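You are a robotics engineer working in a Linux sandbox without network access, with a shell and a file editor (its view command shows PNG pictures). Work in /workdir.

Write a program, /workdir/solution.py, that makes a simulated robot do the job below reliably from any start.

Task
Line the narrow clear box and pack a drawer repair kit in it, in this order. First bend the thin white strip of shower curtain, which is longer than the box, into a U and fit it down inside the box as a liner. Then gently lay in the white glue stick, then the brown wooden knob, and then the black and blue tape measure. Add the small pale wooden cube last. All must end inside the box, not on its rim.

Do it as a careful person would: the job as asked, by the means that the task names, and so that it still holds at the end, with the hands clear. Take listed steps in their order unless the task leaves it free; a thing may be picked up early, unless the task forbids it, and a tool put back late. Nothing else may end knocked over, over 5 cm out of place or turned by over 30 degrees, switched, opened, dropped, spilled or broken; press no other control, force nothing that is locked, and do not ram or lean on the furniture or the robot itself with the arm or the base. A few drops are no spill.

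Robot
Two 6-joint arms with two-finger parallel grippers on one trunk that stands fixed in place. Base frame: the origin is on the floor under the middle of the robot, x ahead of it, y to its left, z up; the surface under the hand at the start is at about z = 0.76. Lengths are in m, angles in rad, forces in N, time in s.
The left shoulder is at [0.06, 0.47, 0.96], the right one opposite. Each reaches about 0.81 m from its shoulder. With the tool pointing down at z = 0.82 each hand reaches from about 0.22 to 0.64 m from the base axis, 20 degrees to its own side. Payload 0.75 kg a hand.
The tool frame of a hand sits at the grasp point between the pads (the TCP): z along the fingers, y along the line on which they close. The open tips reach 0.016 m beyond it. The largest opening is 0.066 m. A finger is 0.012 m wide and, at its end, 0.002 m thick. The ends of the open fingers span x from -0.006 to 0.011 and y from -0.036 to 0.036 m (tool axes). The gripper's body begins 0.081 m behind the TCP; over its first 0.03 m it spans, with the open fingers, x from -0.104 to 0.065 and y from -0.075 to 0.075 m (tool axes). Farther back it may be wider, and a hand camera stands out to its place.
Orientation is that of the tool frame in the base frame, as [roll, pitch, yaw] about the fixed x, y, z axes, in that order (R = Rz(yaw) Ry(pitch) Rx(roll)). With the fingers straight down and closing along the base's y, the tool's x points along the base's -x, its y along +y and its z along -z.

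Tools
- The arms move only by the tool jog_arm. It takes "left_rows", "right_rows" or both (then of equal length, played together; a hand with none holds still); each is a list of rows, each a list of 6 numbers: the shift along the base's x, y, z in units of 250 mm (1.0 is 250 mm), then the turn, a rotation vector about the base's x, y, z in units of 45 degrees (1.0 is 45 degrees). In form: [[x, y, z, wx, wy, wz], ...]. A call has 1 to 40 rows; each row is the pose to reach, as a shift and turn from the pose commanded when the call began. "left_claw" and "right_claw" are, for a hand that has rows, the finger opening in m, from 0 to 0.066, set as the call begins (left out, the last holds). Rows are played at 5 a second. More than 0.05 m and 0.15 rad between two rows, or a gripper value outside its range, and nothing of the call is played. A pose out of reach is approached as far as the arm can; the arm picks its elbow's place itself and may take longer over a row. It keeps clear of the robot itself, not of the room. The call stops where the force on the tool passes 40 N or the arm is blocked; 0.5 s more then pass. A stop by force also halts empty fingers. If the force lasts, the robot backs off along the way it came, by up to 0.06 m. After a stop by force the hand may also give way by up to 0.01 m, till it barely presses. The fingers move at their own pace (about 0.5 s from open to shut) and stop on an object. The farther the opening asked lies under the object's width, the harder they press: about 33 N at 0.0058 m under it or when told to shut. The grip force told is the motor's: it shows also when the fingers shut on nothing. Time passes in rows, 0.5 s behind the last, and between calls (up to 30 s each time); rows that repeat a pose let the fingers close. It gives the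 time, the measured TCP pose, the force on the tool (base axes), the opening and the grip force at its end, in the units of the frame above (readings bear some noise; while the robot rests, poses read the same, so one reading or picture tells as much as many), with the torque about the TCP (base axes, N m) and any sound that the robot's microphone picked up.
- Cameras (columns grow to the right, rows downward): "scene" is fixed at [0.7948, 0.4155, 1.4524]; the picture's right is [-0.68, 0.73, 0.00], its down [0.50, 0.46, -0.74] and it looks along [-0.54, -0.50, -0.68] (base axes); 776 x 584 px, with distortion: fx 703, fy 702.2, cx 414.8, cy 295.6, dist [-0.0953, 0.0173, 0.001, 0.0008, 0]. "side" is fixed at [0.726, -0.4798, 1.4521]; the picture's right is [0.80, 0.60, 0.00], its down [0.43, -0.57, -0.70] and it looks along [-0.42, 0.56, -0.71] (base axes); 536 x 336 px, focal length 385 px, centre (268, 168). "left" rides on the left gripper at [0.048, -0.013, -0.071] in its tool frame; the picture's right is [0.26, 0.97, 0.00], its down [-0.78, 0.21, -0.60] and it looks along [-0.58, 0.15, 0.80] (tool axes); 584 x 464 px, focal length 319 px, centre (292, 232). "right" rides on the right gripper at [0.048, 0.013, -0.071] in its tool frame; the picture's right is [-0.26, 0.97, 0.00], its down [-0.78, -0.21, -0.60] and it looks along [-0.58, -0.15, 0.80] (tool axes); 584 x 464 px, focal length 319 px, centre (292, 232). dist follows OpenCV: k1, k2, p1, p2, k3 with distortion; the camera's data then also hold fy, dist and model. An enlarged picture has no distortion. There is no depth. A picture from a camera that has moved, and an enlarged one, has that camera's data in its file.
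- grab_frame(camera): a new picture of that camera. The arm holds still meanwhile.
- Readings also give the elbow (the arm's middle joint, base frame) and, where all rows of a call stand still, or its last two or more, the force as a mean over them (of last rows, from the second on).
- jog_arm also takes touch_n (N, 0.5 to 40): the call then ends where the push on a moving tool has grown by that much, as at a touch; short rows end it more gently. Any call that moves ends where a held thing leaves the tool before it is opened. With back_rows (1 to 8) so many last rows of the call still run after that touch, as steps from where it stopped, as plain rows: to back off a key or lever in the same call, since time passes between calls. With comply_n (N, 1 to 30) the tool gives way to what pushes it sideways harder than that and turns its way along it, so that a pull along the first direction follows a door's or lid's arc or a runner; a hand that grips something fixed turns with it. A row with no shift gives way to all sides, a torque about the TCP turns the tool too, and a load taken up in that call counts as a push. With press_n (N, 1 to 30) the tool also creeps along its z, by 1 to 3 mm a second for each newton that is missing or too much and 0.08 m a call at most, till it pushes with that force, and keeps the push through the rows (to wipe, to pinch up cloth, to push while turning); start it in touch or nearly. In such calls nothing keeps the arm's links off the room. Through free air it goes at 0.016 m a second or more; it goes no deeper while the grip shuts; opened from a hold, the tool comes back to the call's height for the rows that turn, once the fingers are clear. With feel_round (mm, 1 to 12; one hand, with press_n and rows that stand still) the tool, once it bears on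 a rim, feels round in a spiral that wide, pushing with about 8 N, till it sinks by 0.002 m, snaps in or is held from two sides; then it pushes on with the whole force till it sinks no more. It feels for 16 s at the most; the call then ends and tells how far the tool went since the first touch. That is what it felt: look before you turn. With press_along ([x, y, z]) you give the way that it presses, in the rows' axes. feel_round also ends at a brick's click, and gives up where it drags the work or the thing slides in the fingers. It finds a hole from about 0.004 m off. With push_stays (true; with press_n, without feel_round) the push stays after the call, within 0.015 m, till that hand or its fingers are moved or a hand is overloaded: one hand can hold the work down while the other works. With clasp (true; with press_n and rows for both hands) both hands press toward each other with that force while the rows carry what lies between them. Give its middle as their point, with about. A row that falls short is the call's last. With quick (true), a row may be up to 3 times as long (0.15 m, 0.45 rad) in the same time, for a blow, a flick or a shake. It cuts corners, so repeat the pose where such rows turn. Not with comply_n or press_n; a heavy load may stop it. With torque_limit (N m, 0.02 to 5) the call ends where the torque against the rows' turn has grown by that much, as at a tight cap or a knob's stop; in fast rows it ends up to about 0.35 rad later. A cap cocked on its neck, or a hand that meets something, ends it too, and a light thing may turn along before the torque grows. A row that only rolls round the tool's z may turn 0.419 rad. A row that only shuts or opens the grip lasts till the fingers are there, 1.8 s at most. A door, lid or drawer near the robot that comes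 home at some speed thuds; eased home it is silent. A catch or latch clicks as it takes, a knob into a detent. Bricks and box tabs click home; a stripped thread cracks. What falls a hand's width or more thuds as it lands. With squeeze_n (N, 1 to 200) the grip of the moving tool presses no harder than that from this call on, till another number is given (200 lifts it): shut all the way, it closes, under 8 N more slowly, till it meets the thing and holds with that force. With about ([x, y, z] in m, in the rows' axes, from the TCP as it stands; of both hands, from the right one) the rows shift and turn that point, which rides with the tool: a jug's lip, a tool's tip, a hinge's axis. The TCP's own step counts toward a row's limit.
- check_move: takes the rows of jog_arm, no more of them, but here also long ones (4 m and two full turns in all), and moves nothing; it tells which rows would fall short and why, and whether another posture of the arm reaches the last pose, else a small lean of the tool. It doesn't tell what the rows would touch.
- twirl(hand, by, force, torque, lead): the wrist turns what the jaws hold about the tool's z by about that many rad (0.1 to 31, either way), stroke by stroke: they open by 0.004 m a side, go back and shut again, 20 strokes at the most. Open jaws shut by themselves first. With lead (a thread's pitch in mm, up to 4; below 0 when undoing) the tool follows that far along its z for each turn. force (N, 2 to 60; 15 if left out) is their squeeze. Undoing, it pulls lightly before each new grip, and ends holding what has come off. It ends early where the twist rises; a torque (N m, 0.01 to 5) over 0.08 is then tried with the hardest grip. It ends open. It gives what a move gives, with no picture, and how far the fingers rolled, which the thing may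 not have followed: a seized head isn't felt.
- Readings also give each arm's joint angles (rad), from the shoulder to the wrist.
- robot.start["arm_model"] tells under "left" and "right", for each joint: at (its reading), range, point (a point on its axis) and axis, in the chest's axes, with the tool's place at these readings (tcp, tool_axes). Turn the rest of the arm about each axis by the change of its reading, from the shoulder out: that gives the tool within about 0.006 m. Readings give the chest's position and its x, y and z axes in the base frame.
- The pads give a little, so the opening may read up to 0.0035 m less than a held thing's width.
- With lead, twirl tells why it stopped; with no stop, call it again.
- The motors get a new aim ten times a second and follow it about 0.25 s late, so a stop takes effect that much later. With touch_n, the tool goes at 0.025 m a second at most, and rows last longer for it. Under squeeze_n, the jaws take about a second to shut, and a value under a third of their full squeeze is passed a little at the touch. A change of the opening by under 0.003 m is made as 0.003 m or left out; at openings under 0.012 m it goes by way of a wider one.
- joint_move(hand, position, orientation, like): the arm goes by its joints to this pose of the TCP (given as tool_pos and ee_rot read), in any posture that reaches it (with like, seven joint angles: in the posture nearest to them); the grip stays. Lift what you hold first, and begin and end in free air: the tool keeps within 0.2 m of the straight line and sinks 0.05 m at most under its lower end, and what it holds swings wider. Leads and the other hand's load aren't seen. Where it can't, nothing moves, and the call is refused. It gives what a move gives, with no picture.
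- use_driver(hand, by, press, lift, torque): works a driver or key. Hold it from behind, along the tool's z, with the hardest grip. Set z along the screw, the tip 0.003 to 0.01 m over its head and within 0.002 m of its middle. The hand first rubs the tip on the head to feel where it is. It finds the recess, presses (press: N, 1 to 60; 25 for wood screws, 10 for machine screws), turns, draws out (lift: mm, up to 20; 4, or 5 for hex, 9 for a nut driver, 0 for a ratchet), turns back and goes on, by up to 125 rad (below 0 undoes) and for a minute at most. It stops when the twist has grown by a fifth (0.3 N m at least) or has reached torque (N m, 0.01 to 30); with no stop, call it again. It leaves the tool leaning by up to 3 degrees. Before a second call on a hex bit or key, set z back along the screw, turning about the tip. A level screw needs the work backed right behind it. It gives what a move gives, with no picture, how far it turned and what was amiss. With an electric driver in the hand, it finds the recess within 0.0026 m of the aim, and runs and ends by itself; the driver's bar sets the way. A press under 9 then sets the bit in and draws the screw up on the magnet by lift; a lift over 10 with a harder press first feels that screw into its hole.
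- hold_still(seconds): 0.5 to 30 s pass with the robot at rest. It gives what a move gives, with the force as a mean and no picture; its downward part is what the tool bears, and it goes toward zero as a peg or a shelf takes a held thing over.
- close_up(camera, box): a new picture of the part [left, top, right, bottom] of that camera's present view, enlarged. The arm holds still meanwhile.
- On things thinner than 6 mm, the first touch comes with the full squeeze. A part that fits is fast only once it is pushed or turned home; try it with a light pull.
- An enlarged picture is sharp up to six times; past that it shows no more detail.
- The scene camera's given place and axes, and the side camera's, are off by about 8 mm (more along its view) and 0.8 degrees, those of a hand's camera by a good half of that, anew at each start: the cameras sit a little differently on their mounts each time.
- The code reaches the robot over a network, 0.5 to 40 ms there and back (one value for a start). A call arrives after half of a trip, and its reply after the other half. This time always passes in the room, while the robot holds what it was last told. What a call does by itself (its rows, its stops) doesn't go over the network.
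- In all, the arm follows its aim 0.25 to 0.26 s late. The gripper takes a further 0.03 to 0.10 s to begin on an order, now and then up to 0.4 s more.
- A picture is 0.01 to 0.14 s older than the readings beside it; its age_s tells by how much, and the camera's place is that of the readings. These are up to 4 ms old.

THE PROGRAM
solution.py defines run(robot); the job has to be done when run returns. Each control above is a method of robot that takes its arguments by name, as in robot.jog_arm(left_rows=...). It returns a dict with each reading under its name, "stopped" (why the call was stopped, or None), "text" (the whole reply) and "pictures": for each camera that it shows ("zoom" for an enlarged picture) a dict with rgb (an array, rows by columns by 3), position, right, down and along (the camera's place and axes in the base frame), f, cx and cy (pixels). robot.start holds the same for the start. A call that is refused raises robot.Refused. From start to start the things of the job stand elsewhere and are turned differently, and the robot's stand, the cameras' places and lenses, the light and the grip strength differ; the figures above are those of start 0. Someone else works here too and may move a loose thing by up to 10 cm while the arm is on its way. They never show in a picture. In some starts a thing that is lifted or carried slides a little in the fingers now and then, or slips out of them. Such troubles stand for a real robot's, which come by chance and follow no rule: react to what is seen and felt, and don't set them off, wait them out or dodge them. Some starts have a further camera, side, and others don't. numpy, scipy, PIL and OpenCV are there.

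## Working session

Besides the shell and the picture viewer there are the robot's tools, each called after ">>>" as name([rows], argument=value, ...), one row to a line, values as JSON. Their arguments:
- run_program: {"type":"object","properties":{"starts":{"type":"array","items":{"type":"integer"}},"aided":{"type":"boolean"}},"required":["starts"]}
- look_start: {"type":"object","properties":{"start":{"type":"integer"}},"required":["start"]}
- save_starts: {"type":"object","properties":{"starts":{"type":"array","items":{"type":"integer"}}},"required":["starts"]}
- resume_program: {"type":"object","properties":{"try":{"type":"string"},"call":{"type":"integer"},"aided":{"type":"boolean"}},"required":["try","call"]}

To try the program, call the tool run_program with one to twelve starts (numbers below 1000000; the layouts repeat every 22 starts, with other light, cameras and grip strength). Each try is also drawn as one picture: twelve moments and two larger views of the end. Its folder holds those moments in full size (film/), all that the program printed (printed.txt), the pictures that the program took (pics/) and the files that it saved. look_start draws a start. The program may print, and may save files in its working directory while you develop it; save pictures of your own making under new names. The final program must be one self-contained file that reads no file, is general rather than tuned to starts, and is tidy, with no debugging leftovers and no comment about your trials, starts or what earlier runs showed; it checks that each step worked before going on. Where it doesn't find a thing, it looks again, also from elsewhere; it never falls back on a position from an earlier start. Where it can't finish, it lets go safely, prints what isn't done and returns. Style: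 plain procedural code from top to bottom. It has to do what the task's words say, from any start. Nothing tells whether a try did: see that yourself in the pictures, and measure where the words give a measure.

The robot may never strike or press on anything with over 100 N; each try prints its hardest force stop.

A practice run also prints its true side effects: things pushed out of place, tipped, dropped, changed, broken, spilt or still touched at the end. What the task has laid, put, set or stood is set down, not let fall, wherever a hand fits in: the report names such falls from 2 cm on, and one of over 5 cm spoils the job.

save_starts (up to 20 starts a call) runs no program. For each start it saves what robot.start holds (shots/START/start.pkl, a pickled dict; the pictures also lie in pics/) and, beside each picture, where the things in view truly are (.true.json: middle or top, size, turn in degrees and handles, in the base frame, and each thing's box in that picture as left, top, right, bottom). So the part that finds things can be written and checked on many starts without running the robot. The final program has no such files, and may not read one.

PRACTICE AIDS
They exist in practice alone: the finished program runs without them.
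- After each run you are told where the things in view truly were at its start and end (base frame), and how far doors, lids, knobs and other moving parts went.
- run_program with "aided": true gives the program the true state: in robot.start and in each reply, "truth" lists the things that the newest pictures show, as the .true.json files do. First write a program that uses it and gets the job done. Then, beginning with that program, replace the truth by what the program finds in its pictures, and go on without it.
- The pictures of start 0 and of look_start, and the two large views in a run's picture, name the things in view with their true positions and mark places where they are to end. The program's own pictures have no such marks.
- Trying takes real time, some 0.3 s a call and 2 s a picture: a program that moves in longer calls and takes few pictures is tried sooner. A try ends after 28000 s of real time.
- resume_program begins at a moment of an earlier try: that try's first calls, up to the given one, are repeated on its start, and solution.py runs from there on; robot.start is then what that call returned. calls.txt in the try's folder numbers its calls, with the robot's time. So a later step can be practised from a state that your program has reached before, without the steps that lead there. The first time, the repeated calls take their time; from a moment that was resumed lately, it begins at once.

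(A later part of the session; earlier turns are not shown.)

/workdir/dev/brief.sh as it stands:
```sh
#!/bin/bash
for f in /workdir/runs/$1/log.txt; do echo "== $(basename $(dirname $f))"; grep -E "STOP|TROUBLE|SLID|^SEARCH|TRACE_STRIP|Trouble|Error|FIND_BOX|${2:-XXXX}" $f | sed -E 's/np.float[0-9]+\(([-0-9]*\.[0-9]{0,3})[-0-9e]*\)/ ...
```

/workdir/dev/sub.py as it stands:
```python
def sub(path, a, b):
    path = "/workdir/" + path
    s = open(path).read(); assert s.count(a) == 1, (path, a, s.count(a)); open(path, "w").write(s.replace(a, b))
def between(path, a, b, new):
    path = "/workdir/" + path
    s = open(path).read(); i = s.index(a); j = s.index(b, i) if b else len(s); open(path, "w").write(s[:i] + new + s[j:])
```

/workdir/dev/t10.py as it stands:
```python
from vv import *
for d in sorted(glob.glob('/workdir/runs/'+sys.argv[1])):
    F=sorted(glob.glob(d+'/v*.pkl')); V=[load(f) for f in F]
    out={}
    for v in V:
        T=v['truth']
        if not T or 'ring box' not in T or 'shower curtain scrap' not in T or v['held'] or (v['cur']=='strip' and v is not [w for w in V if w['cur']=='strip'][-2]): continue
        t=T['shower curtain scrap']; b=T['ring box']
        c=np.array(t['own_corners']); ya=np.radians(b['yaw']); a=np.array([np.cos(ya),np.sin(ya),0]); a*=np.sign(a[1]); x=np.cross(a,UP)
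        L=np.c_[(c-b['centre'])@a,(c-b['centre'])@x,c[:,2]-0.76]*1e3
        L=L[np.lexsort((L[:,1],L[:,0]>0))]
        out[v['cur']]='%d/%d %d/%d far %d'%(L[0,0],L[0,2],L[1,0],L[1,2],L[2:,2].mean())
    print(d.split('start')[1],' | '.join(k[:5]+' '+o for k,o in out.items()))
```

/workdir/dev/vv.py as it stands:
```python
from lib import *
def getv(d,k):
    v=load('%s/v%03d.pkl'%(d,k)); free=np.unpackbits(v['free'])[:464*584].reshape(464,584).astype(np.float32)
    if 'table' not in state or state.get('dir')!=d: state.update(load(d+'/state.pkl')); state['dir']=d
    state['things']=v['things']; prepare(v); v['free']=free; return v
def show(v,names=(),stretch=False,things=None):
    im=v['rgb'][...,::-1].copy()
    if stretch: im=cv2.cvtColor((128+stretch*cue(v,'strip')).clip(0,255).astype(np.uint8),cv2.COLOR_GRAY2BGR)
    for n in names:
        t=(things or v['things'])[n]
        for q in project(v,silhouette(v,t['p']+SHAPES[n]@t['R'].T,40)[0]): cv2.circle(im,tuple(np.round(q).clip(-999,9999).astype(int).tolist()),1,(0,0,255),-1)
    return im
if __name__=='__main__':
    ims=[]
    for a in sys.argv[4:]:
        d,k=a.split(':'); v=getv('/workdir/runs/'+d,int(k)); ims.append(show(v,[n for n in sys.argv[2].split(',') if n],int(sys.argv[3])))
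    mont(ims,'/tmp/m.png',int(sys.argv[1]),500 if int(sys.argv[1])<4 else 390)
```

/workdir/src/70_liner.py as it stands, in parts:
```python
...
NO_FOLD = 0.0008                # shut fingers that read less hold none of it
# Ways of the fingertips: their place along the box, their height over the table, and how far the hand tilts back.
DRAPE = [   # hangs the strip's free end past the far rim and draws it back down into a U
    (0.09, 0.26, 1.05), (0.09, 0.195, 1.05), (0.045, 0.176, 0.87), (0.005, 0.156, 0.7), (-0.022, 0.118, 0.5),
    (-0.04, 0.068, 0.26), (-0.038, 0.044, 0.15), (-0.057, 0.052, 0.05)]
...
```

>>> run_program(starts=[188,192,194,196,207,232,234,236,195,197], aided=true)

```text
start 188: the program ran to its end; ended at 368 s after 310 calls; force stops 0; side effects: none; picture: runs/058_start188/film.png
truly, at the start (base frame, m): shower curtain scrap middle [0.42, -0.15, 0.761], its own corners [[0.314, -0.128, 0.76], [0.318, -0.188, 0.76], [0.526, -0.172, 0.76], [0.522, -0.112, 0.76]], 100% lying open; ring box top [0.463, 0.02, 0.764], turned 100.0 degrees; glue stick middle [0.33, 0.05, 0.774], turned 0.0 degrees; old wooden knob middle [0.331, 0.224, 0.773], turned -45.0 degrees; tape measure middle [0.412, 0.243, 0.793], turned 69.0 degrees; wooden block middle [0.45, -0.229, 0.772], turned 47.0 degrees; ring box middle [0.463, 0.02, 0.79], turned 100.0 degrees; trial board middle [0.33, 0.05, 0.764], turned -90.0 degrees; gem cluster middle [0.574, -0.128, 0.763], turned -15.0 degrees; clear gem middle [0.578, 0.113, 0.767], turned -137.0 degrees; clear gem middle [0.586, 0.138, 0.767], turned 155.0 degrees; black gem middle [0.582, 0.255, 0.767], turned 67.0 degrees; orange gem middle [0.58, 0.292, 0.767], turned 91.0 degrees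; white dish middle [0.605, 0.125, 0.773], turned -90.0 degrees; clear gem middle [0.599, 0.097, 0.767], turned -8.0 degrees; clear gem middle [0.607, 0.121, 0.767], turned -133.0 degrees
truly, at the end (base frame, m): shower curtain scrap middle [0.461, 0.018, 0.775], its own corners [[0.45, -0.051, 0.81], [0.497, -0.042, 0.803], [0.48, 0.086, 0.806], [0.425, 0.079, 0.811]], 70% lying open; ring box top [0.463, 0.02, 0.764], turned 100.0 degrees; glue stick middle [0.481, 0.023, 0.77], turned 11.0 degrees; old wooden knob middle [0.467, -0.021, 0.778], turned -58.0 degrees; tape measure middle [0.454, 0.038, 0.798], turned 98.0 degrees; wooden block middle [0.468, -0.024, 0.803], turned 100.0 degrees; ring box middle [0.463, 0.02, 0.79], turned 100.0 degrees; orange gem middle [0.58, 0.292, 0.767], turned 91.0 degrees; black gem middle [0.582, 0.255, 0.767], turned 67.0 degrees; black gem middle [0.602, 0.281, 0.767], turned -136.0 degrees; blue dish middle [0.605, 0.275, 0.773], turned -90.0 degrees; orange gem middle [0.609, 0.259, 0.767], turned -83.0 degrees; gem cluster middle [0.587, -0.287, 0.763], turned 40.0 degrees; blue gem middle [0.613, 0.302, 0.767], turned -90.0 degrees; black gem middle [0.629, 0.273, 0.767], turned 165.0 degrees; gem cluster middle [0.574, -0.128, 0.763], turned -15.0 degrees
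truly, parts that move: glue gun switch slides from 0 (shut) to 10 (open) mm: 0 at the start, 0 to 0 on the way, 0 at the end

start 192: the program ran to its end; ended at 372 s after 318 calls; force stops 0; side effects: none; picture: runs/058_start192/film.png
truly, at the start (base frame, m): shower curtain scrap middle [0.42, -0.15, 0.761], its own corners [[0.314, -0.128, 0.76], [0.318, -0.188, 0.76], [0.526, -0.172, 0.76], [0.522, -0.112, 0.76]], 100% lying open; ring box top [0.464, 0.084, 0.764], turned 84.0 degrees; glue stick middle [0.33, 0.05, 0.774], turned 0.0 degrees; old wooden knob middle [0.356, 0.228, 0.773], turned 144.0 degrees; tape measure middle [0.467, 0.341, 0.793], turned 160.0 degrees; wooden block middle [0.325, -0.266, 0.772], turned 86.0 degrees; ring box middle [0.464, 0.084, 0.79], turned 84.0 degrees; trial board middle [0.33, 0.05, 0.764], turned -90.0 degrees; black gem middle [0.582, 0.255, 0.767], turned 67.0 degrees; orange gem middle [0.58, 0.292, 0.767], turned 91.0 degrees; black gem middle [0.602, 0.281, 0.767], turned -136.0 degrees; blue dish middle [0.605, 0.275, 0.773], turned -90.0 degrees; clear gem middle [0.586, 0.138, 0.767], turned 155.0 degrees; orange gem middle [0.609, 0.259, 0.767], turned -83.0 degrees; gem cluster middle [0.574, -0.128, 0.763], turned -15.0 degrees; clear gem middle [0.578, 0.113, 0.767], turned -137.0 degrees
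truly, at the end (base frame, m): shower curtain scrap middle [0.466, 0.066, 0.778], its own corners [[0.435, 0.007, 0.826], [0.483, 0.007, 0.828], [0.498, 0.141, 0.788], [0.447, 0.148, 0.781]], 71% lying open; ring box top [0.465, 0.083, 0.764], turned 84.0 degrees; glue stick middle [0.446, 0.087, 0.77], turned -4.0 degrees; old wooden knob middle [0.468, 0.044, 0.778], turned -158.0 degrees; tape measure middle [0.47, 0.104, 0.798], turned 84.0 degrees; wooden block middle [0.467, 0.042, 0.803], turned 70.0 degrees; ring box middle [0.465, 0.083, 0.79], turned 84.0 degrees; gem cluster middle [0.587, -0.287, 0.763], turned 40.0 degrees; orange gem middle [0.58, 0.292, 0.767], turned 91.0 degrees; gem cluster middle [0.574, -0.128, 0.763], turned -15.0 degrees; black gem middle [0.582, 0.255, 0.767], turned 67.0 degrees; black gem middle [0.602, 0.281, 0.767], turned -136.0 degrees; green dish middle [0.605, 0.425, 0.773], turned -90.0 degrees; blue dish middle [0.605, 0.275, 0.773], turned -90.0 degrees; blue gem middle [0.613, 0.302, 0.767], turned -90.0 degrees; orange gem middle [0.609, 0.259, 0.767], turned -83.0 degrees

start 194: the program ran to its end; ended at 350 s after 290 calls; force stops 0; side effects: none; picture: runs/058_start194/film.png
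truly, at the start (base frame, m): shower curtain scrap middle [0.37, -0.15, 0.761], its own corners [[0.264, -0.128, 0.76], [0.268, -0.188, 0.76], [0.476, -0.172, 0.76], [0.472, -0.112, 0.76]], 100% lying open; ring box top [0.403, 0.059, 0.764], turned -87.0 degrees; glue stick middle [0.28, 0.05, 0.774], turned 0.0 degrees; old wooden knob middle [0.274, 0.209, 0.773], turned 106.0 degrees; tape measure middle [0.395, 0.269, 0.793], turned 14.0 degrees; wooden block middle [0.383, -0.279, 0.772], turned -165.0 degrees; ring box middle [0.403, 0.059, 0.79], turned -87.0 degrees; trial board middle [0.28, 0.05, 0.764], turned -90.0 degrees; black gem middle [0.532, 0.255, 0.767], turned 67.0 degrees; orange gem middle [0.53, 0.292, 0.767], turned 91.0 degrees; gem cluster middle [0.524, -0.128, 0.763], turned -15.0 degrees; black gem middle [0.552, 0.281, 0.767], turned -136.0 degrees; blue dish middle [0.555, 0.275, 0.773], turned -90.0 degrees; orange gem middle [0.559, 0.259, 0.767], turned -83.0 degrees; clear gem middle [0.536, 0.138, 0.767], turned 154.0 degrees; blue gem middle [0.563, 0.302, 0.767], turned -90.0 degrees
truly, at the end (base frame, m): shower curtain scrap middle [0.401, 0.06, 0.776], its own corners [[0.382, -0.008, 0.805], [0.428, -0.009, 0.809], [0.425, 0.126, 0.813], [0.37, 0.12, 0.815]], 69% lying open; ring box top [0.403, 0.059, 0.764], turned -87.0 degrees; glue stick middle [0.385, 0.059, 0.77], turned -177.0 degrees; old wooden knob middle [0.411, 0.019, 0.778], turned 130.0 degrees; tape measure middle [0.407, 0.075, 0.798], turned -87.0 degrees; wooden block middle [0.412, 0.023, 0.803], turned 167.0 degrees; ring box middle [0.403, 0.059, 0.79], turned -87.0 degrees; orange gem middle [0.53, 0.292, 0.767], turned 91.0 degrees; gem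 cluster middle [0.537, -0.287, 0.763], turned 40.0 degrees; black gem middle [0.532, 0.255, 0.767], turned 67.0 degrees; black gem middle [0.552, 0.281, 0.767], turned -136.0 degrees; blue dish middle [0.555, 0.275, 0.773], turned -90.0 degrees; gem cluster middle [0.524, -0.128, 0.763], turned -15.0 degrees; blue gem middle [0.563, 0.302, 0.767], turned -90.0 degrees; orange gem middle [0.559, 0.259, 0.767], turned -83.0 degrees; green dish middle [0.555, 0.425, 0.773], turned -90.0 degrees
truly, parts that move: glue gun switch slides from 0 (shut) to 10 (open) mm: 0 at the start, 0 to 0 on the way, 0 at the end

start 196: the program ran to its end; ended at 371 s after 327 calls; force stops 0; side effects: none; picture: runs/058_start196/film.png
truly, at the start (base frame, m): shower curtain scrap middle [0.42, -0.15, 0.761], its own corners [[0.314, -0.128, 0.76], [0.318, -0.188, 0.76], [0.526, -0.172, 0.76], [0.522, -0.112, 0.76]], 100% lying open; ring box top [0.45, 0.05, 0.764], turned -90.0 degrees; glue stick middle [0.33, 0.05, 0.774], turned 0.0 degrees; old wooden knob middle [0.487, 0.22, 0.773], turned 54.0 degrees; tape measure middle [0.43, 0.337, 0.793], turned -75.0 degrees; wooden block middle [0.352, -0.364, 0.772], turned -122.0 degrees; ring box middle [0.45, 0.05, 0.79], turned -90.0 degrees; trial board middle [0.33, 0.05, 0.764], turned -90.0 degrees; gem cluster middle [0.574, -0.128, 0.763], turned -15.0 degrees; black gem middle [0.582, 0.255, 0.767], turned 67.0 degrees; orange gem middle [0.58, 0.292, 0.767], turned 91.0 degrees; gem cluster middle [0.602, -0.066, 0.763], turned -70.0 degrees; clear gem middle [0.586, 0.138, 0.767], turned 155.0 degrees; clear gem middle [0.578, 0.113, 0.767], turned -137.0 degrees; blue dish middle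 [0.605, 0.275, 0.773], turned -90.0 degrees; black gem middle [0.602, 0.281, 0.767], turned -136.0 degrees
truly, at the end (base frame, m): shower curtain scrap middle [0.452, 0.049, 0.775], its own corners [[0.429, -0.02, 0.809], [0.476, -0.014, 0.806], [0.48, 0.111, 0.807], [0.426, 0.117, 0.807]], 69% lying open; ring box top [0.45, 0.05, 0.764], turned -90.0 degrees; glue stick middle [0.432, 0.049, 0.77], turned 0.0 degrees; old wooden knob middle [0.455, 0.009, 0.778], turned 69.0 degrees; tape measure middle [0.455, 0.07, 0.798], turned -90.0 degrees; wooden block middle [0.457, 0.012, 0.803], turned -30.0 degrees; ring box middle [0.45, 0.05, 0.79], turned -90.0 degrees; gem cluster middle [0.587, -0.287, 0.763], turned 40.0 degrees; orange gem middle [0.58, 0.292, 0.767], turned 91.0 degrees; black gem middle [0.582, 0.255, 0.767], turned 67.0 degrees; gem cluster middle [0.574, -0.128, 0.763], turned -15.0 degrees; black gem middle [0.602, 0.281, 0.767], turned -136.0 degrees; blue dish middle [0.605, 0.275, 0.773], turned -90.0 degrees; blue gem middle [0.613, 0.302, 0.767], turned -90.0 degrees; orange gem middle [0.609, 0.259, 0.767], turned -83.0 degrees; green dish middle [0.605, 0.425, 0.773], turned -90.0 degrees
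truly, parts that move: glue gun switch slides from 0 (shut) to 10 (open) mm: 0 at the start, 0 to 0 on the way, 0 at the end

start 207: the program ran to its end; ended at 348 s after 294 calls; force stops 0; side effects: none; picture: runs/058_start207/film.png
truly, at the start (base frame, m): shower curtain scrap middle [0.37, -0.15, 0.761], its own corners [[0.264, -0.128, 0.76], [0.268, -0.188, 0.76], [0.476, -0.172, 0.76], [0.472, -0.112, 0.76]], 100% lying open; ring box top [0.4, 0.05, 0.764], turned -90.0 degrees; glue stick middle [0.28, 0.05, 0.774], turned 0.0 degrees; old wooden knob middle [0.278, 0.33, 0.773], turned 89.0 degrees; tape measure middle [0.444, 0.32, 0.793], turned 0.0 degrees; wooden block middle [0.255, -0.248, 0.772], turned 109.0 degrees; ring box middle [0.4, 0.05, 0.79], turned -90.0 degrees; trial board middle [0.28, 0.05, 0.764], turned -90.0 degrees; gem cluster middle [0.524, -0.128, 0.763], turned -15.0 degrees; clear gem middle [0.528, 0.113, 0.767], turned -137.0 degrees; gem cluster middle [0.552, -0.066, 0.763], turned -70.0 degrees; clear gem middle [0.536, 0.138, 0.767], turned 155.0 degrees; black gem middle [0.532, 0.255, 0.767], turned 67.0 degrees; white dish middle [0.555, 0.125, 0.773], turned -90.0 degrees; orange gem middle [0.53, 0.292, 0.767], turned 91.0 degrees; clear gem middle [0.549, 0.097, 0.767], turned -8.0 degrees
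truly, at the end (base frame, m): shower curtain scrap middle [0.398, 0.045, 0.775], its own corners [[0.377, -0.019, 0.816], [0.426, -0.016, 0.81], [0.426, 0.114, 0.798], [0.372, 0.112, 0.802]], 70% lying open; ring box top [0.4, 0.05, 0.764], turned -90.0 degrees; glue stick middle [0.418, 0.051, 0.77], turned 0.0 degrees; old wooden knob middle [0.396, 0.013, 0.778], turned 120.0 degrees; tape measure middle [0.397, 0.075, 0.798], turned -90.0 degrees; wooden block middle [0.393, 0.012, 0.803], turned 29.0 degrees; ring box middle [0.4, 0.05, 0.79], turned -90.0 degrees; orange gem middle [0.53, 0.292, 0.767], turned 91.0 degrees; black gem middle [0.532, 0.255, 0.767], turned 67.0 degrees; gem cluster middle [0.537, -0.287, 0.763], turned 40.0 degrees; black gem middle [0.552, 0.281, 0.767], turned -136.0 degrees; blue dish middle [0.555, 0.275, 0.773], turned -90.0 degrees; blue gem middle [0.563, 0.302, 0.767], turned -90.0 degrees; gem cluster middle [0.524, -0.128, 0.763], turned -15.0 degrees; orange gem middle [0.559, 0.259, 0.767], turned -83.0 degrees; green dish middle [0.555, 0.425, 0.773], turned -90.0 degrees
truly, parts that move: glue gun switch slides from 0 (shut) to 10 (open) mm: 0 at the start, 0 to 0 on the way, 0 at the end

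start 232: the program ran to its end; ended at 358 s after 309 calls; force stops 0; side effects: none; picture: runs/058_start232/film.png
truly, at the start (base frame, m): shower curtain scrap middle [0.42, -0.15, 0.761], its own corners [[0.314, -0.128, 0.76], [0.318, -0.188, 0.76], [0.526, -0.172, 0.76], [0.522, -0.112, 0.76]], 100% lying open; ring box top [0.463, 0.02, 0.764], turned 100.0 degrees; glue stick middle [0.33, 0.05, 0.774], turned 0.0 degrees; old wooden knob middle [0.331, 0.224, 0.773], turned -45.0 degrees; tape measure middle [0.412, 0.243, 0.793], turned 69.0 degrees; wooden block middle [0.45, -0.229, 0.772], turned 47.0 degrees; ring box middle [0.463, 0.02, 0.79], turned 100.0 degrees; trial board middle [0.33, 0.05, 0.764], turned -90.0 degrees; gem cluster middle [0.574, -0.128, 0.763], turned -15.0 degrees; gem cluster middle [0.602, -0.066, 0.763], turned -70.0 degrees; clear gem middle [0.578, 0.113, 0.767], turned -137.0 degrees; clear gem middle [0.586, 0.138, 0.767], turned 155.0 degrees; black gem middle [0.582, 0.255, 0.767], turned 67.0 degrees; gem cluster middle [0.587, -0.287, 0.763], turned 40.0 degrees; orange gem middle [0.58, 0.292, 0.767], turned 91.0 degrees; white dish middle [0.605, 0.125, 0.773], turned -90.0 degrees
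truly, at the end (base frame, m): shower curtain scrap middle [0.463, 0.021, 0.776], its own corners [[0.455, -0.053, 0.808], [0.5, -0.038, 0.798], [0.484, 0.085, 0.815], [0.428, 0.084, 0.817]], 69% lying open; ring box top [0.463, 0.02, 0.764], turned 100.0 degrees; glue stick middle [0.486, 0.025, 0.77], turned 8.0 degrees; old wooden knob middle [0.469, -0.019, 0.778], turned 39.0 degrees; tape measure middle [0.458, 0.032, 0.798], turned 100.0 degrees; wooden block middle [0.469, -0.018, 0.803], turned 85.0 degrees; ring box middle [0.463, 0.02, 0.79], turned 100.0 degrees; orange gem middle [0.58, 0.292, 0.767], turned 91.0 degrees; black gem middle [0.582, 0.255, 0.767], turned 67.0 degrees; black gem middle [0.602, 0.281, 0.767], turned -136.0 degrees; blue dish middle [0.605, 0.275, 0.773], turned -90.0 degrees; orange gem middle [0.609, 0.259, 0.767], turned -83.0 degrees; blue gem middle [0.613, 0.302, 0.767], turned -90.0 degrees; gem cluster middle [0.587, -0.287, 0.763], turned 40.0 degrees; black gem middle [0.629, 0.273, 0.767], turned 165.0 degrees; clear gem middle [0.586, 0.138, 0.767], turned 155.0 degrees
truly, parts that move: glue gun switch slides from 0 (shut) to 10 (open) mm: 0 at the start, 0 to 0 on the way, 0 at the end

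start 234: the program ran to its end; ended at 358 s after 295 calls; force stops 0; side effects: none; picture: runs/058_start234/film.png
truly, at the start (base frame, m): shower curtain scrap middle [0.37, -0.15, 0.761], its own corners [[0.264, -0.128, 0.76], [0.268, -0.188, 0.76], [0.476, -0.172, 0.76], [0.472, -0.112, 0.76]], 100% lying open; ring box top [0.414, 0.043, 0.764], turned -78.0 degrees; glue stick middle [0.28, 0.05, 0.774], turned 0.0 degrees; old wooden knob middle [0.367, 0.25, 0.773], turned 97.0 degrees; tape measure middle [0.36, 0.33, 0.793], turned 142.0 degrees; wooden block middle [0.392, -0.39, 0.772], turned 124.0 degrees; ring box middle [0.414, 0.043, 0.79], turned -78.0 degrees; trial board middle [0.28, 0.05, 0.764], turned -90.0 degrees; clear gem middle [0.528, 0.113, 0.767], turned -137.0 degrees; clear gem middle [0.536, 0.138, 0.767], turned 155.0 degrees; gem cluster middle [0.524, -0.128, 0.763], turned -15.0 degrees; white dish middle [0.555, 0.125, 0.773], turned -90.0 degrees; clear gem middle [0.549, 0.097, 0.767], turned -8.0 degrees; black gem middle [0.532, 0.255, 0.767], turned 67.0 degrees; clear gem middle [0.557, 0.121, 0.767], turned -133.0 degrees; gem cluster middle [0.552, -0.066, 0.763], turned -70.0 degrees
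truly, at the end (base frame, m): shower curtain scrap middle [0.414, 0.039, 0.776], its own corners [[0.406, -0.03, 0.815], [0.453, -0.017, 0.812], [0.428, 0.11, 0.805], [0.374, 0.099, 0.806]], 69% lying open; ring box top [0.414, 0.043, 0.764], turned -78.0 degrees; glue stick middle [0.395, 0.041, 0.77], turned -171.0 degrees; old wooden knob middle [0.426, 0.006, 0.778], turned 83.0 degrees; tape measure middle [0.414, 0.063, 0.798], turned 99.0 degrees; wooden block middle [0.427, 0.011, 0.803], turned -107.0 degrees; ring box middle [0.414, 0.043, 0.79], turned -78.0 degrees; orange gem middle [0.53, 0.292, 0.767], turned 91.0 degrees; black gem middle [0.532, 0.255, 0.767], turned 67.0 degrees; gem cluster middle [0.537, -0.287, 0.763], turned 40.0 degrees; black gem middle [0.552, 0.281, 0.767], turned -136.0 degrees; blue dish middle [0.555, 0.275, 0.773], turned -90.0 degrees; blue gem middle [0.563, 0.302, 0.767], turned -90.0 degrees; orange gem middle [0.559, 0.259, 0.767], turned -83.0 degrees; gem cluster middle [0.524, -0.128, 0.763], turned -15.0 degrees; black gem middle [0.579, 0.273, 0.767], turned 165.0 degrees
truly, parts that move: glue gun switch slides from 0 (shut) to 10 (open) mm: 0 at the start, 0 to 0 on the way, 0 at the end; glue gun trigger slides from 0 (shut) to 14 (open) mm: -0 at the start, -0 to -0 on the way, -0 at the end

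start 236: the program ran to its end; ended at 366 s after 317 calls; force stops 0; side effects: none; picture: runs/058_start236/film.png
truly, at the start (base frame, m): shower curtain scrap middle [0.42, -0.15, 0.761], its own corners [[0.314, -0.128, 0.76], [0.318, -0.188, 0.76], [0.526, -0.172, 0.76], [0.522, -0.112, 0.76]], 100% lying open; ring box top [0.464, 0.084, 0.764], turned 83.0 degrees; glue stick middle [0.33, 0.05, 0.774], turned 0.0 degrees; old wooden knob middle [0.356, 0.228, 0.773], turned 144.0 degrees; tape measure middle [0.467, 0.341, 0.793], turned 160.0 degrees; wooden block middle [0.325, -0.266, 0.772], turned 86.0 degrees; ring box middle [0.464, 0.084, 0.79], turned 83.0 degrees; trial board middle [0.33, 0.05, 0.764], turned -90.0 degrees; orange gem middle [0.58, 0.292, 0.767], turned 91.0 degrees; black gem middle [0.582, 0.255, 0.767], turned 67.0 degrees; black gem middle [0.602, 0.281, 0.767], turned -136.0 degrees; blue dish middle [0.605, 0.275, 0.773], turned -90.0 degrees; orange gem middle [0.609, 0.259, 0.767], turned -83.0 degrees; blue gem middle [0.613, 0.302, 0.767], turned -90.0 degrees; clear gem middle [0.586, 0.138, 0.767], turned 154.0 degrees; black gem middle [0.629, 0.273, 0.767], turned 165.0 degrees
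truly, at the end (base frame, m): shower curtain scrap middle [0.463, 0.08, 0.776], its own corners [[0.432, 0.019, 0.816], [0.473, 0.01, 0.791], [0.5, 0.141, 0.806], [0.445, 0.15, 0.805]], 69% lying open; ring box top [0.464, 0.083, 0.764], turned 84.0 degrees; glue stick middle [0.446, 0.086, 0.77], turned 173.0 degrees; old wooden knob middle [0.463, 0.044, 0.778], turned -156.0 degrees; tape measure middle [0.47, 0.102, 0.798], turned 83.0 degrees; wooden block middle [0.461, 0.045, 0.803], turned 69.0 degrees; ring box middle [0.464, 0.083, 0.79], turned 84.0 degrees; gem cluster middle [0.587, -0.287, 0.763], turned 40.0 degrees; orange gem middle [0.58, 0.292, 0.767], turned 91.0 degrees; gem cluster middle [0.574, -0.128, 0.763], turned -15.0 degrees; black gem middle [0.582, 0.255, 0.767], turned 67.0 degrees; green dish middle [0.605, 0.425, 0.773], turned -90.0 degrees; black gem middle [0.602, 0.281, 0.767], turned -136.0 degrees; blue dish middle [0.605, 0.275, 0.773], turned -90.0 degrees; blue gem middle [0.613, 0.302, 0.767], turned -90.0 degrees; orange gem middle [0.609, 0.259, 0.767], turned -83.0 degrees

start 195: the program ran to its end; ended at 349 s after 290 calls; force stops 0; side effects: none; picture: runs/058_start195/film.png
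truly, at the start (base frame, m): shower curtain scrap middle [0.37, -0.2, 0.761], its own corners [[0.264, -0.178, 0.76], [0.268, -0.238, 0.76], [0.476, -0.222, 0.76], [0.472, -0.162, 0.76]], 100% lying open; ring box top [0.4, 0.0, 0.764], turned -90.0 degrees; glue stick middle [0.28, 0.0, 0.774], turned 0.0 degrees; old wooden knob middle [0.277, 0.273, 0.773], turned -178.0 degrees; tape measure middle [0.39, 0.215, 0.793], turned 145.0 degrees; wooden block middle [0.305, -0.344, 0.772], turned -66.0 degrees; ring box middle [0.4, 0.0, 0.79], turned -90.0 degrees; trial board middle [0.28, 0.0, 0.764], turned -90.0 degrees; gem cluster middle [0.524, -0.178, 0.763], turned -15.0 degrees; gem cluster middle [0.552, -0.116, 0.763], turned -70.0 degrees; clear gem middle [0.528, 0.063, 0.767], turned -137.0 degrees; clear gem middle [0.549, 0.047, 0.767], turned -8.0 degrees; clear gem middle [0.536, 0.088, 0.767], turned 155.0 degrees; white dish middle [0.555, 0.075, 0.773], turned -90.0 degrees; clear gem middle [0.557, 0.071, 0.767], turned -133.0 degrees; black gem middle [0.532, 0.205, 0.767], turned 67.0 degrees
truly, at the end (base frame, m): shower curtain scrap middle [0.401, 0.001, 0.776], its own corners [[0.375, -0.066, 0.81], [0.422, -0.069, 0.804], [0.435, 0.058, 0.808], [0.381, 0.071, 0.812]], 70% lying open; glue stick middle [0.383, 0.0, 0.77], turned -180.0 degrees; old wooden knob middle [0.406, -0.04, 0.778], turned 158.0 degrees; tape measure middle [0.405, 0.02, 0.798], turned 89.0 degrees; wooden block middle [0.404, -0.037, 0.803], turned 0.0 degrees; ring box middle [0.401, 0.0, 0.79], turned -91.0 degrees; orange gem middle [0.53, 0.242, 0.767], turned 91.0 degrees; black gem middle [0.532, 0.205, 0.767], turned 67.0 degrees; gem cluster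 middle [0.537, -0.337, 0.763], turned 40.0 degrees; gem cluster middle [0.524, -0.178, 0.763], turned -15.0 degrees; black gem middle [0.552, 0.231, 0.767], turned -136.0 degrees; blue dish middle [0.555, 0.225, 0.773], turned -90.0 degrees; blue gem middle [0.563, 0.252, 0.767], turned -90.0 degrees; orange gem middle [0.559, 0.209, 0.767], turned -83.0 degrees; green dish middle [0.555, 0.375, 0.773], turned -90.0 degrees; black gem middle [0.579, 0.223, 0.767], turned 165.0 degrees

start 197: the program ran to its end; ended at 389 s after 332 calls; force stops 0; side effects: none; picture: runs/058_start197/film.png
truly, at the start (base frame, m): shower curtain scrap middle [0.37, -0.2, 0.761], its own corners [[0.264, -0.178, 0.76], [0.268, -0.238, 0.76], [0.476, -0.222, 0.76], [0.472, -0.162, 0.76]], 100% lying open; ring box top [0.424, -0.019, 0.764], turned 97.0 degrees; glue stick middle [0.28, 0.0, 0.774], turned 0.0 degrees; old wooden knob middle [0.459, 0.112, 0.773], turned -105.0 degrees; tape measure middle [0.445, 0.201, 0.793], turned -79.0 degrees; wooden block middle [0.444, -0.358, 0.772], turned 120.0 degrees; ring box middle [0.424, -0.019, 0.79], turned 97.0 degrees; trial board middle [0.28, 0.0, 0.764], turned -90.0 degrees; gem cluster middle [0.524, -0.178, 0.763], turned -15.0 degrees; gem cluster middle [0.552, -0.116, 0.763], turned -70.0 degrees; clear gem middle [0.528, 0.063, 0.767], turned -137.0 degrees; clear gem middle [0.536, 0.088, 0.767], turned 154.0 degrees; black gem middle [0.532, 0.205, 0.767], turned 67.0 degrees; white dish middle [0.555, 0.075, 0.773], turned -90.0 degrees; clear gem middle [0.549, 0.047, 0.767], turned -8.0 degrees; clear gem middle [0.557, 0.071, 0.767], turned -133.0 degrees
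truly, at the end (base frame, m): shower curtain scrap middle [0.425, -0.022, 0.776], its own corners [[0.415, -0.094, 0.813], [0.456, -0.079, 0.786], [0.444, 0.046, 0.805], [0.389, 0.042, 0.81]], 70% lying open; ring box top [0.424, -0.019, 0.764], turned 97.0 degrees; glue stick middle [0.444, -0.012, 0.77], turned 10.0 degrees; old wooden knob middle [0.428, -0.057, 0.778], turned -70.0 degrees; tape measure middle [0.42, -0.001, 0.798], turned -80.0 degrees; wooden block middle [0.425, -0.05, 0.803], turned -157.0 degrees; ring box middle [0.424, -0.019, 0.79], turned 97.0 degrees; orange gem middle [0.53, 0.242, 0.767], turned 91.0 degrees; black gem middle [0.532, 0.205, 0.767], turned 67.0 degrees; black gem middle [0.552, 0.231, 0.767], turned -136.0 degrees; blue dish middle [0.555, 0.225, 0.773], turned -90.0 degrees; blue gem middle [0.563, 0.252, 0.767], turned -90.0 degrees; orange gem middle [0.559, 0.209, 0.767], turned -83.0 degrees; black gem middle [0.579, 0.223, 0.767], turned 165.0 degrees; gem cluster middle [0.537, -0.337, 0.763], turned 40.0 degrees; green dish middle [0.555, 0.375, 0.773], turned -90.0 degrees
```

```bash
cd /workdir && dev/brief.sh '058*' '^OK'; cd dev; OMP_NUM_THREADS=1 python3 t10.py '058*' | cut -d'|' -f1,3,5; sed -n '/^DRAPE/,/^PACK/p' ../runs/058_start192/log.txt | grep -v fit | cut -c1-120 | tail -26
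```

```text
== 058_start188
(0.007, 0.999);(0.006, 0.999);(0.004, 0.999);TROUBLE Packing the cube: the cube is not where it was;SEARCH cube #247;SEARCH -> cube;OK The box is lined and packed.;
== 058_start192
(0.012, 0.991);(-0.004, 0.997);(0.012, 0.571);(-0.004, 0.973);OK The box is lined and packed.;
== 058_start194
(0.019, 0.998);(0.003, 0.999);(0.004, 0.999);(0.003, 0.996);SLID tape [  0.1  -0.1 -33.2] [0. 0. 0.];OK The box is lined and packed.;
== 058_start195
(0.015, 0.997);(4.163, 0.999);(0.001, 0.999);(-0.004, 0.999);OK The box is lined and packed.;
== 058_start196
(0.012, 0.998);(0.003, 0.999);(0.001, 0.999);(-0.002, 0.999);OK The box is lined and packed.;
== 058_start197
(0.028, 0.876);(-0.002, 0.999);(0.003, 0.999);(0.004, 0.982);SLID tape [-0.  0. -4.] [0. 0. 0.];TROUBLE Packing the cube: the cube is not where it was;SEARCH cube #279;SEARCH -> cube;OK The box is lined and packed.;
== 058_start207
(0.013, 0.998);(0.004, 0.999);(0.004, 0.999);(0.003, 0.998);OK The box is lined and packed.;
== 058_start232
(0.006, 0.867);(0.007, 0.814);(0.006, 0.996);TROUBLE Packing the cube: the cube is not where it was;SEARCH cube #256;SEARCH -> cube;OK The box is lined and packed.;
== 058_start234
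(0.013, 0.997);(0.003, 0.999);(0.004, 0.999);(0.003, 0.997);OK The box is lined and packed.;
== 058_start236
(0.027, 0.999);(-0.007, 0.999);(-0.001, 0.995);(-0.002, 0.998);OK The box is lined and packed.;
188 strip -70/59 -66/53 far 56 | knob -67/50 -66/44 far 50 | cube -67/50 -66/43 far 48
192 strip -82/65 -76/65 far 29 | knob -79/65 -72/67 far 26 | cube -78/65 -73/67 far 24
194 strip -63/49 -73/53 far 58 | knob -66/46 -70/50 far 54 | cube -65/45 -69/49 far 53
195 strip -64/52 -71/47 far 60 | knob -66/50 -69/45 far 58 | cube -66/50 -68/44 far 50
196 strip -67/56 -70/53 far 57 | knob -70/49 -65/46 far 53 | cube -70/49 -64/46 far 47
197 strip -68/56 -68/29 far 53 | knob -73/52 -63/26 far 48 | cube -73/52 -63/26 far 47
207 strip -70/62 -69/40 far 49 | knob -71/56 -65/51 far 46 | cube -69/55 -66/50 far 40
232 strip -66/60 -72/55 far 57 | knob -71/48 -62/39 far 55 | cube -70/48 -63/38 far 55
234 strip -69/59 -67/56 far 53 | knob -69/55 -66/52 far 46 | cube -69/54 -66/52 far 45
236 strip -73/61 -70/28 far 54 | knob -67/56 -70/29 far 46 | cube -66/55 -71/31 far 45
  look 5 l  box [0.464, 0.084, 0.79] y83.0 t0 strip [0.464, 0.077, 0.787] top 0.836
TRACE_STRIP -> (np.float64(0.012000000000000052), np.float32(0.57193816))
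SKEW_ON_RIM -> (np.float64(0.012000000000000052), np.float32(0.57193816))
  move r [0.463 0.047 0.044] err [ 0.4  0.6 -0.1] 0.1 F [-18. -26.   2.] gap 0.0015 #114 
  move r [0.461 0.027 0.052] err [ 0.2 -0.5  1.4] 0.5 F [21. 29. -4.] gap 0.0015 #116 
  grip r 0.0120 gap 0.0125 #117
  move r [0.461 0.026 0.065] err [-0.2  0.1 -1.9] 0.6 F [-1. -2. -9.] gap 0.0125 #118 
  move r [0.461 0.026 0.093] err [-0.2  2.   1.1] 0.5 F [-1. -2. -8.] gap 0.0265 #119 
  grip r 0.0000 gap 0.0 #120
  move r [0.462 0.028 0.13 ] err [0.6 0.9 0.5] 0.3 F [-1. -1. -8.] gap 0.0 #121 
  move r [ 0.42  -0.243  0.254] err [ 3.7  3.9 11.7] 3.1 F [18. 11.  6.] gap 0.066 #122 
  move l [0.464 0.062 0.13 ] err [-6.5  3.1 -8.9] 2.8 F [-19.  20.  -3.] gap 0.0 #123 
  move l [0.464 0.062 0.09 ] err [ 0.4 -0.6  0.5] 0.4 F [ 3. -4.  6.] gap 0.0 #124 
  move l [0.464 0.062 0.042] err [-0.5  0.9  1.1] 0.2 F [ 3. -4.  5.] gap 0.0 #125 
  move l [0.461 0.028 0.04 ] err [ 0.3 -0.6  0. ] 0.2 F [-21.  22.   1.] gap 0.0 #127 
  move l [0.461 0.033 0.024] err [-0.1  0.2 -0.7] 0.1 F [ 7. -8.  3.] gap 0.0 #128 
  move l [0.463 0.057 0.03 ] err [0.2 0.7 1. ] 0.3 F [ 22. -21.  -5.] gap 0.0 #130 
  move l [0.464 0.065 0.075] err [ 1.1 -0.6 -1.2] 0.3 F [ 3. -4. -8.] gap 0.0 #131 
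  move l [0.464 0.065 0.13 ] err [ 0.8 -1.9  0.2] 0.3 F [ 0.  0. -8.] gap 0.0 #132 
  move l [0.419 0.355 0.254] err [ 1.9 -2.9 11.5] 2.6 F [16. -6.  4.] gap 0.066 #133 
INSPECT  #133
  move r [ 0.449 -0.111  0.154] err [-2.1 -0.5 -9.2] 0.6 F [-17. -17.  -2.] gap 0.066 #134 
  look 6 r  box [0.464, 0.084, 0.79] y83.0 t0 strip [0.464, 0.069, 0.781] top 0.826
  look 7 l  box [0.464, 0.084, 0.79] y83.0 t0 strip [0.464, 0.069, 0.781] top 0.826
TRACE_STRIP -> (np.float64(-0.004499999999999962), np.float32(0.97310364))
PACK stick #138
```

```bash
cd /workdir/dev && cat > ed.py <<'EOF'
from sub import *
sub('src/70_liner.py','''# Ways of the fingertips: their place along the box, their height over the table, and how far the hand tilts back.
DRAPE = [   # hangs the strip's free end past the far rim and draws it back down into a U
''','''# Ways of the fingertips, as their place along the box and their height over the table.
DRAPE = [   # with the hand's backward tilt: hangs the strip's free end past the far rim and draws it down into a U
''')
EOF
python3 ed.py; rm -rf src_v7; cp -r ../src src_v7; cd ..; cat src/[0-9]*.py > solution.py; python3 -m py_compile solution.py && awk 'length>120' solution.py; wc -l solution.py; grep -n "open(\|pickle\|truth\|import \|print(" solution.py; grep -n "#" solution.py | grep -v -- "-------" | sed 's/.*#/#/' | cut -c1-130
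```

```text
1489 solution.py
10:import itertools
12:import cv2
13:import numpy as np
14:from scipy import ndimage, optimize
15:from scipy.spatial import ConvexHull
16:from scipy.spatial.transform import Rotation
963:                    print("Looking round:", trouble)
1254:            print("Lining the box:", trouble)
1261:                print("Laying the strip down:", trouble)
1403:            print("The %s was let go in the box and is not on the table, but it does not show clearly." % name)
1426:            print("Packing the %s:" % name, trouble)
1461:        print("Putting down the %s:" % held["name"], trouble)
1468:            print("Taking the %s hand away:" % hand, trouble)
1486:        print("The box is lined and packed.")
1489:        print("Stopped, as %s. Not in the box: %s." % (trouble, ", ".join(to_do) or "nothing"))
# fingers straight down, closing along the base's y
# middle of the fingertips in the tool frame
# the readings hold a dummy third joint
# rad that a joint trails its command
# and so much more for each metre of reach
# the robot, its last readings, the arms' models and what is known of the table
# so few that no call turns the tool half round
# something holds it up
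# for the right hand, mirrored for the left: x, y, z, lean sideways, lean forward, yaw
# over the table
# round, on a square base
# points whose hull is the thing at rest: x along it, z up from what it lies on
# how these lie when they have toppled
# a plain edge in each thing's cue
# share of the outline that has to show
# white on a table that is white with glare can't show
# the clear rim shows as a step either way or as a thin dark line
# toppled things look much alike when turned
# width in the fingers, opening on the way to it, the grip's height on the thing and depth in the fingers
# the kit in its order, and how many turns of each look alike
# the fingers open by this much to let go
# height of the fingertips over the table on their way
# the hand's body stays higher than this, clear of the dishes and whatever else lies about
# faces of the rail, the camera and the housing
# the box is a block less its hollow
# on its way down it keeps off the stick
# it reads as a great force in a stretched arm
# opening from which the strip is gathered up, and how far from its end
# shut fingers that read less hold none of it
# Ways of the fingertips, as their place along the box and their height over the table.
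# with the hand's backward tilt: hangs the strip's free end past the far rim and draws it down into a U
# presses the near end to the wall and strokes it down toward the corner
# inside the box it tilts about the rim's level
# the near end lies flat and gathers best
# what is too wide to straddle is taken from its round end
# friction alone may hold the arm back at first
# it hardly shows on the liner, but it would anywhere else
```

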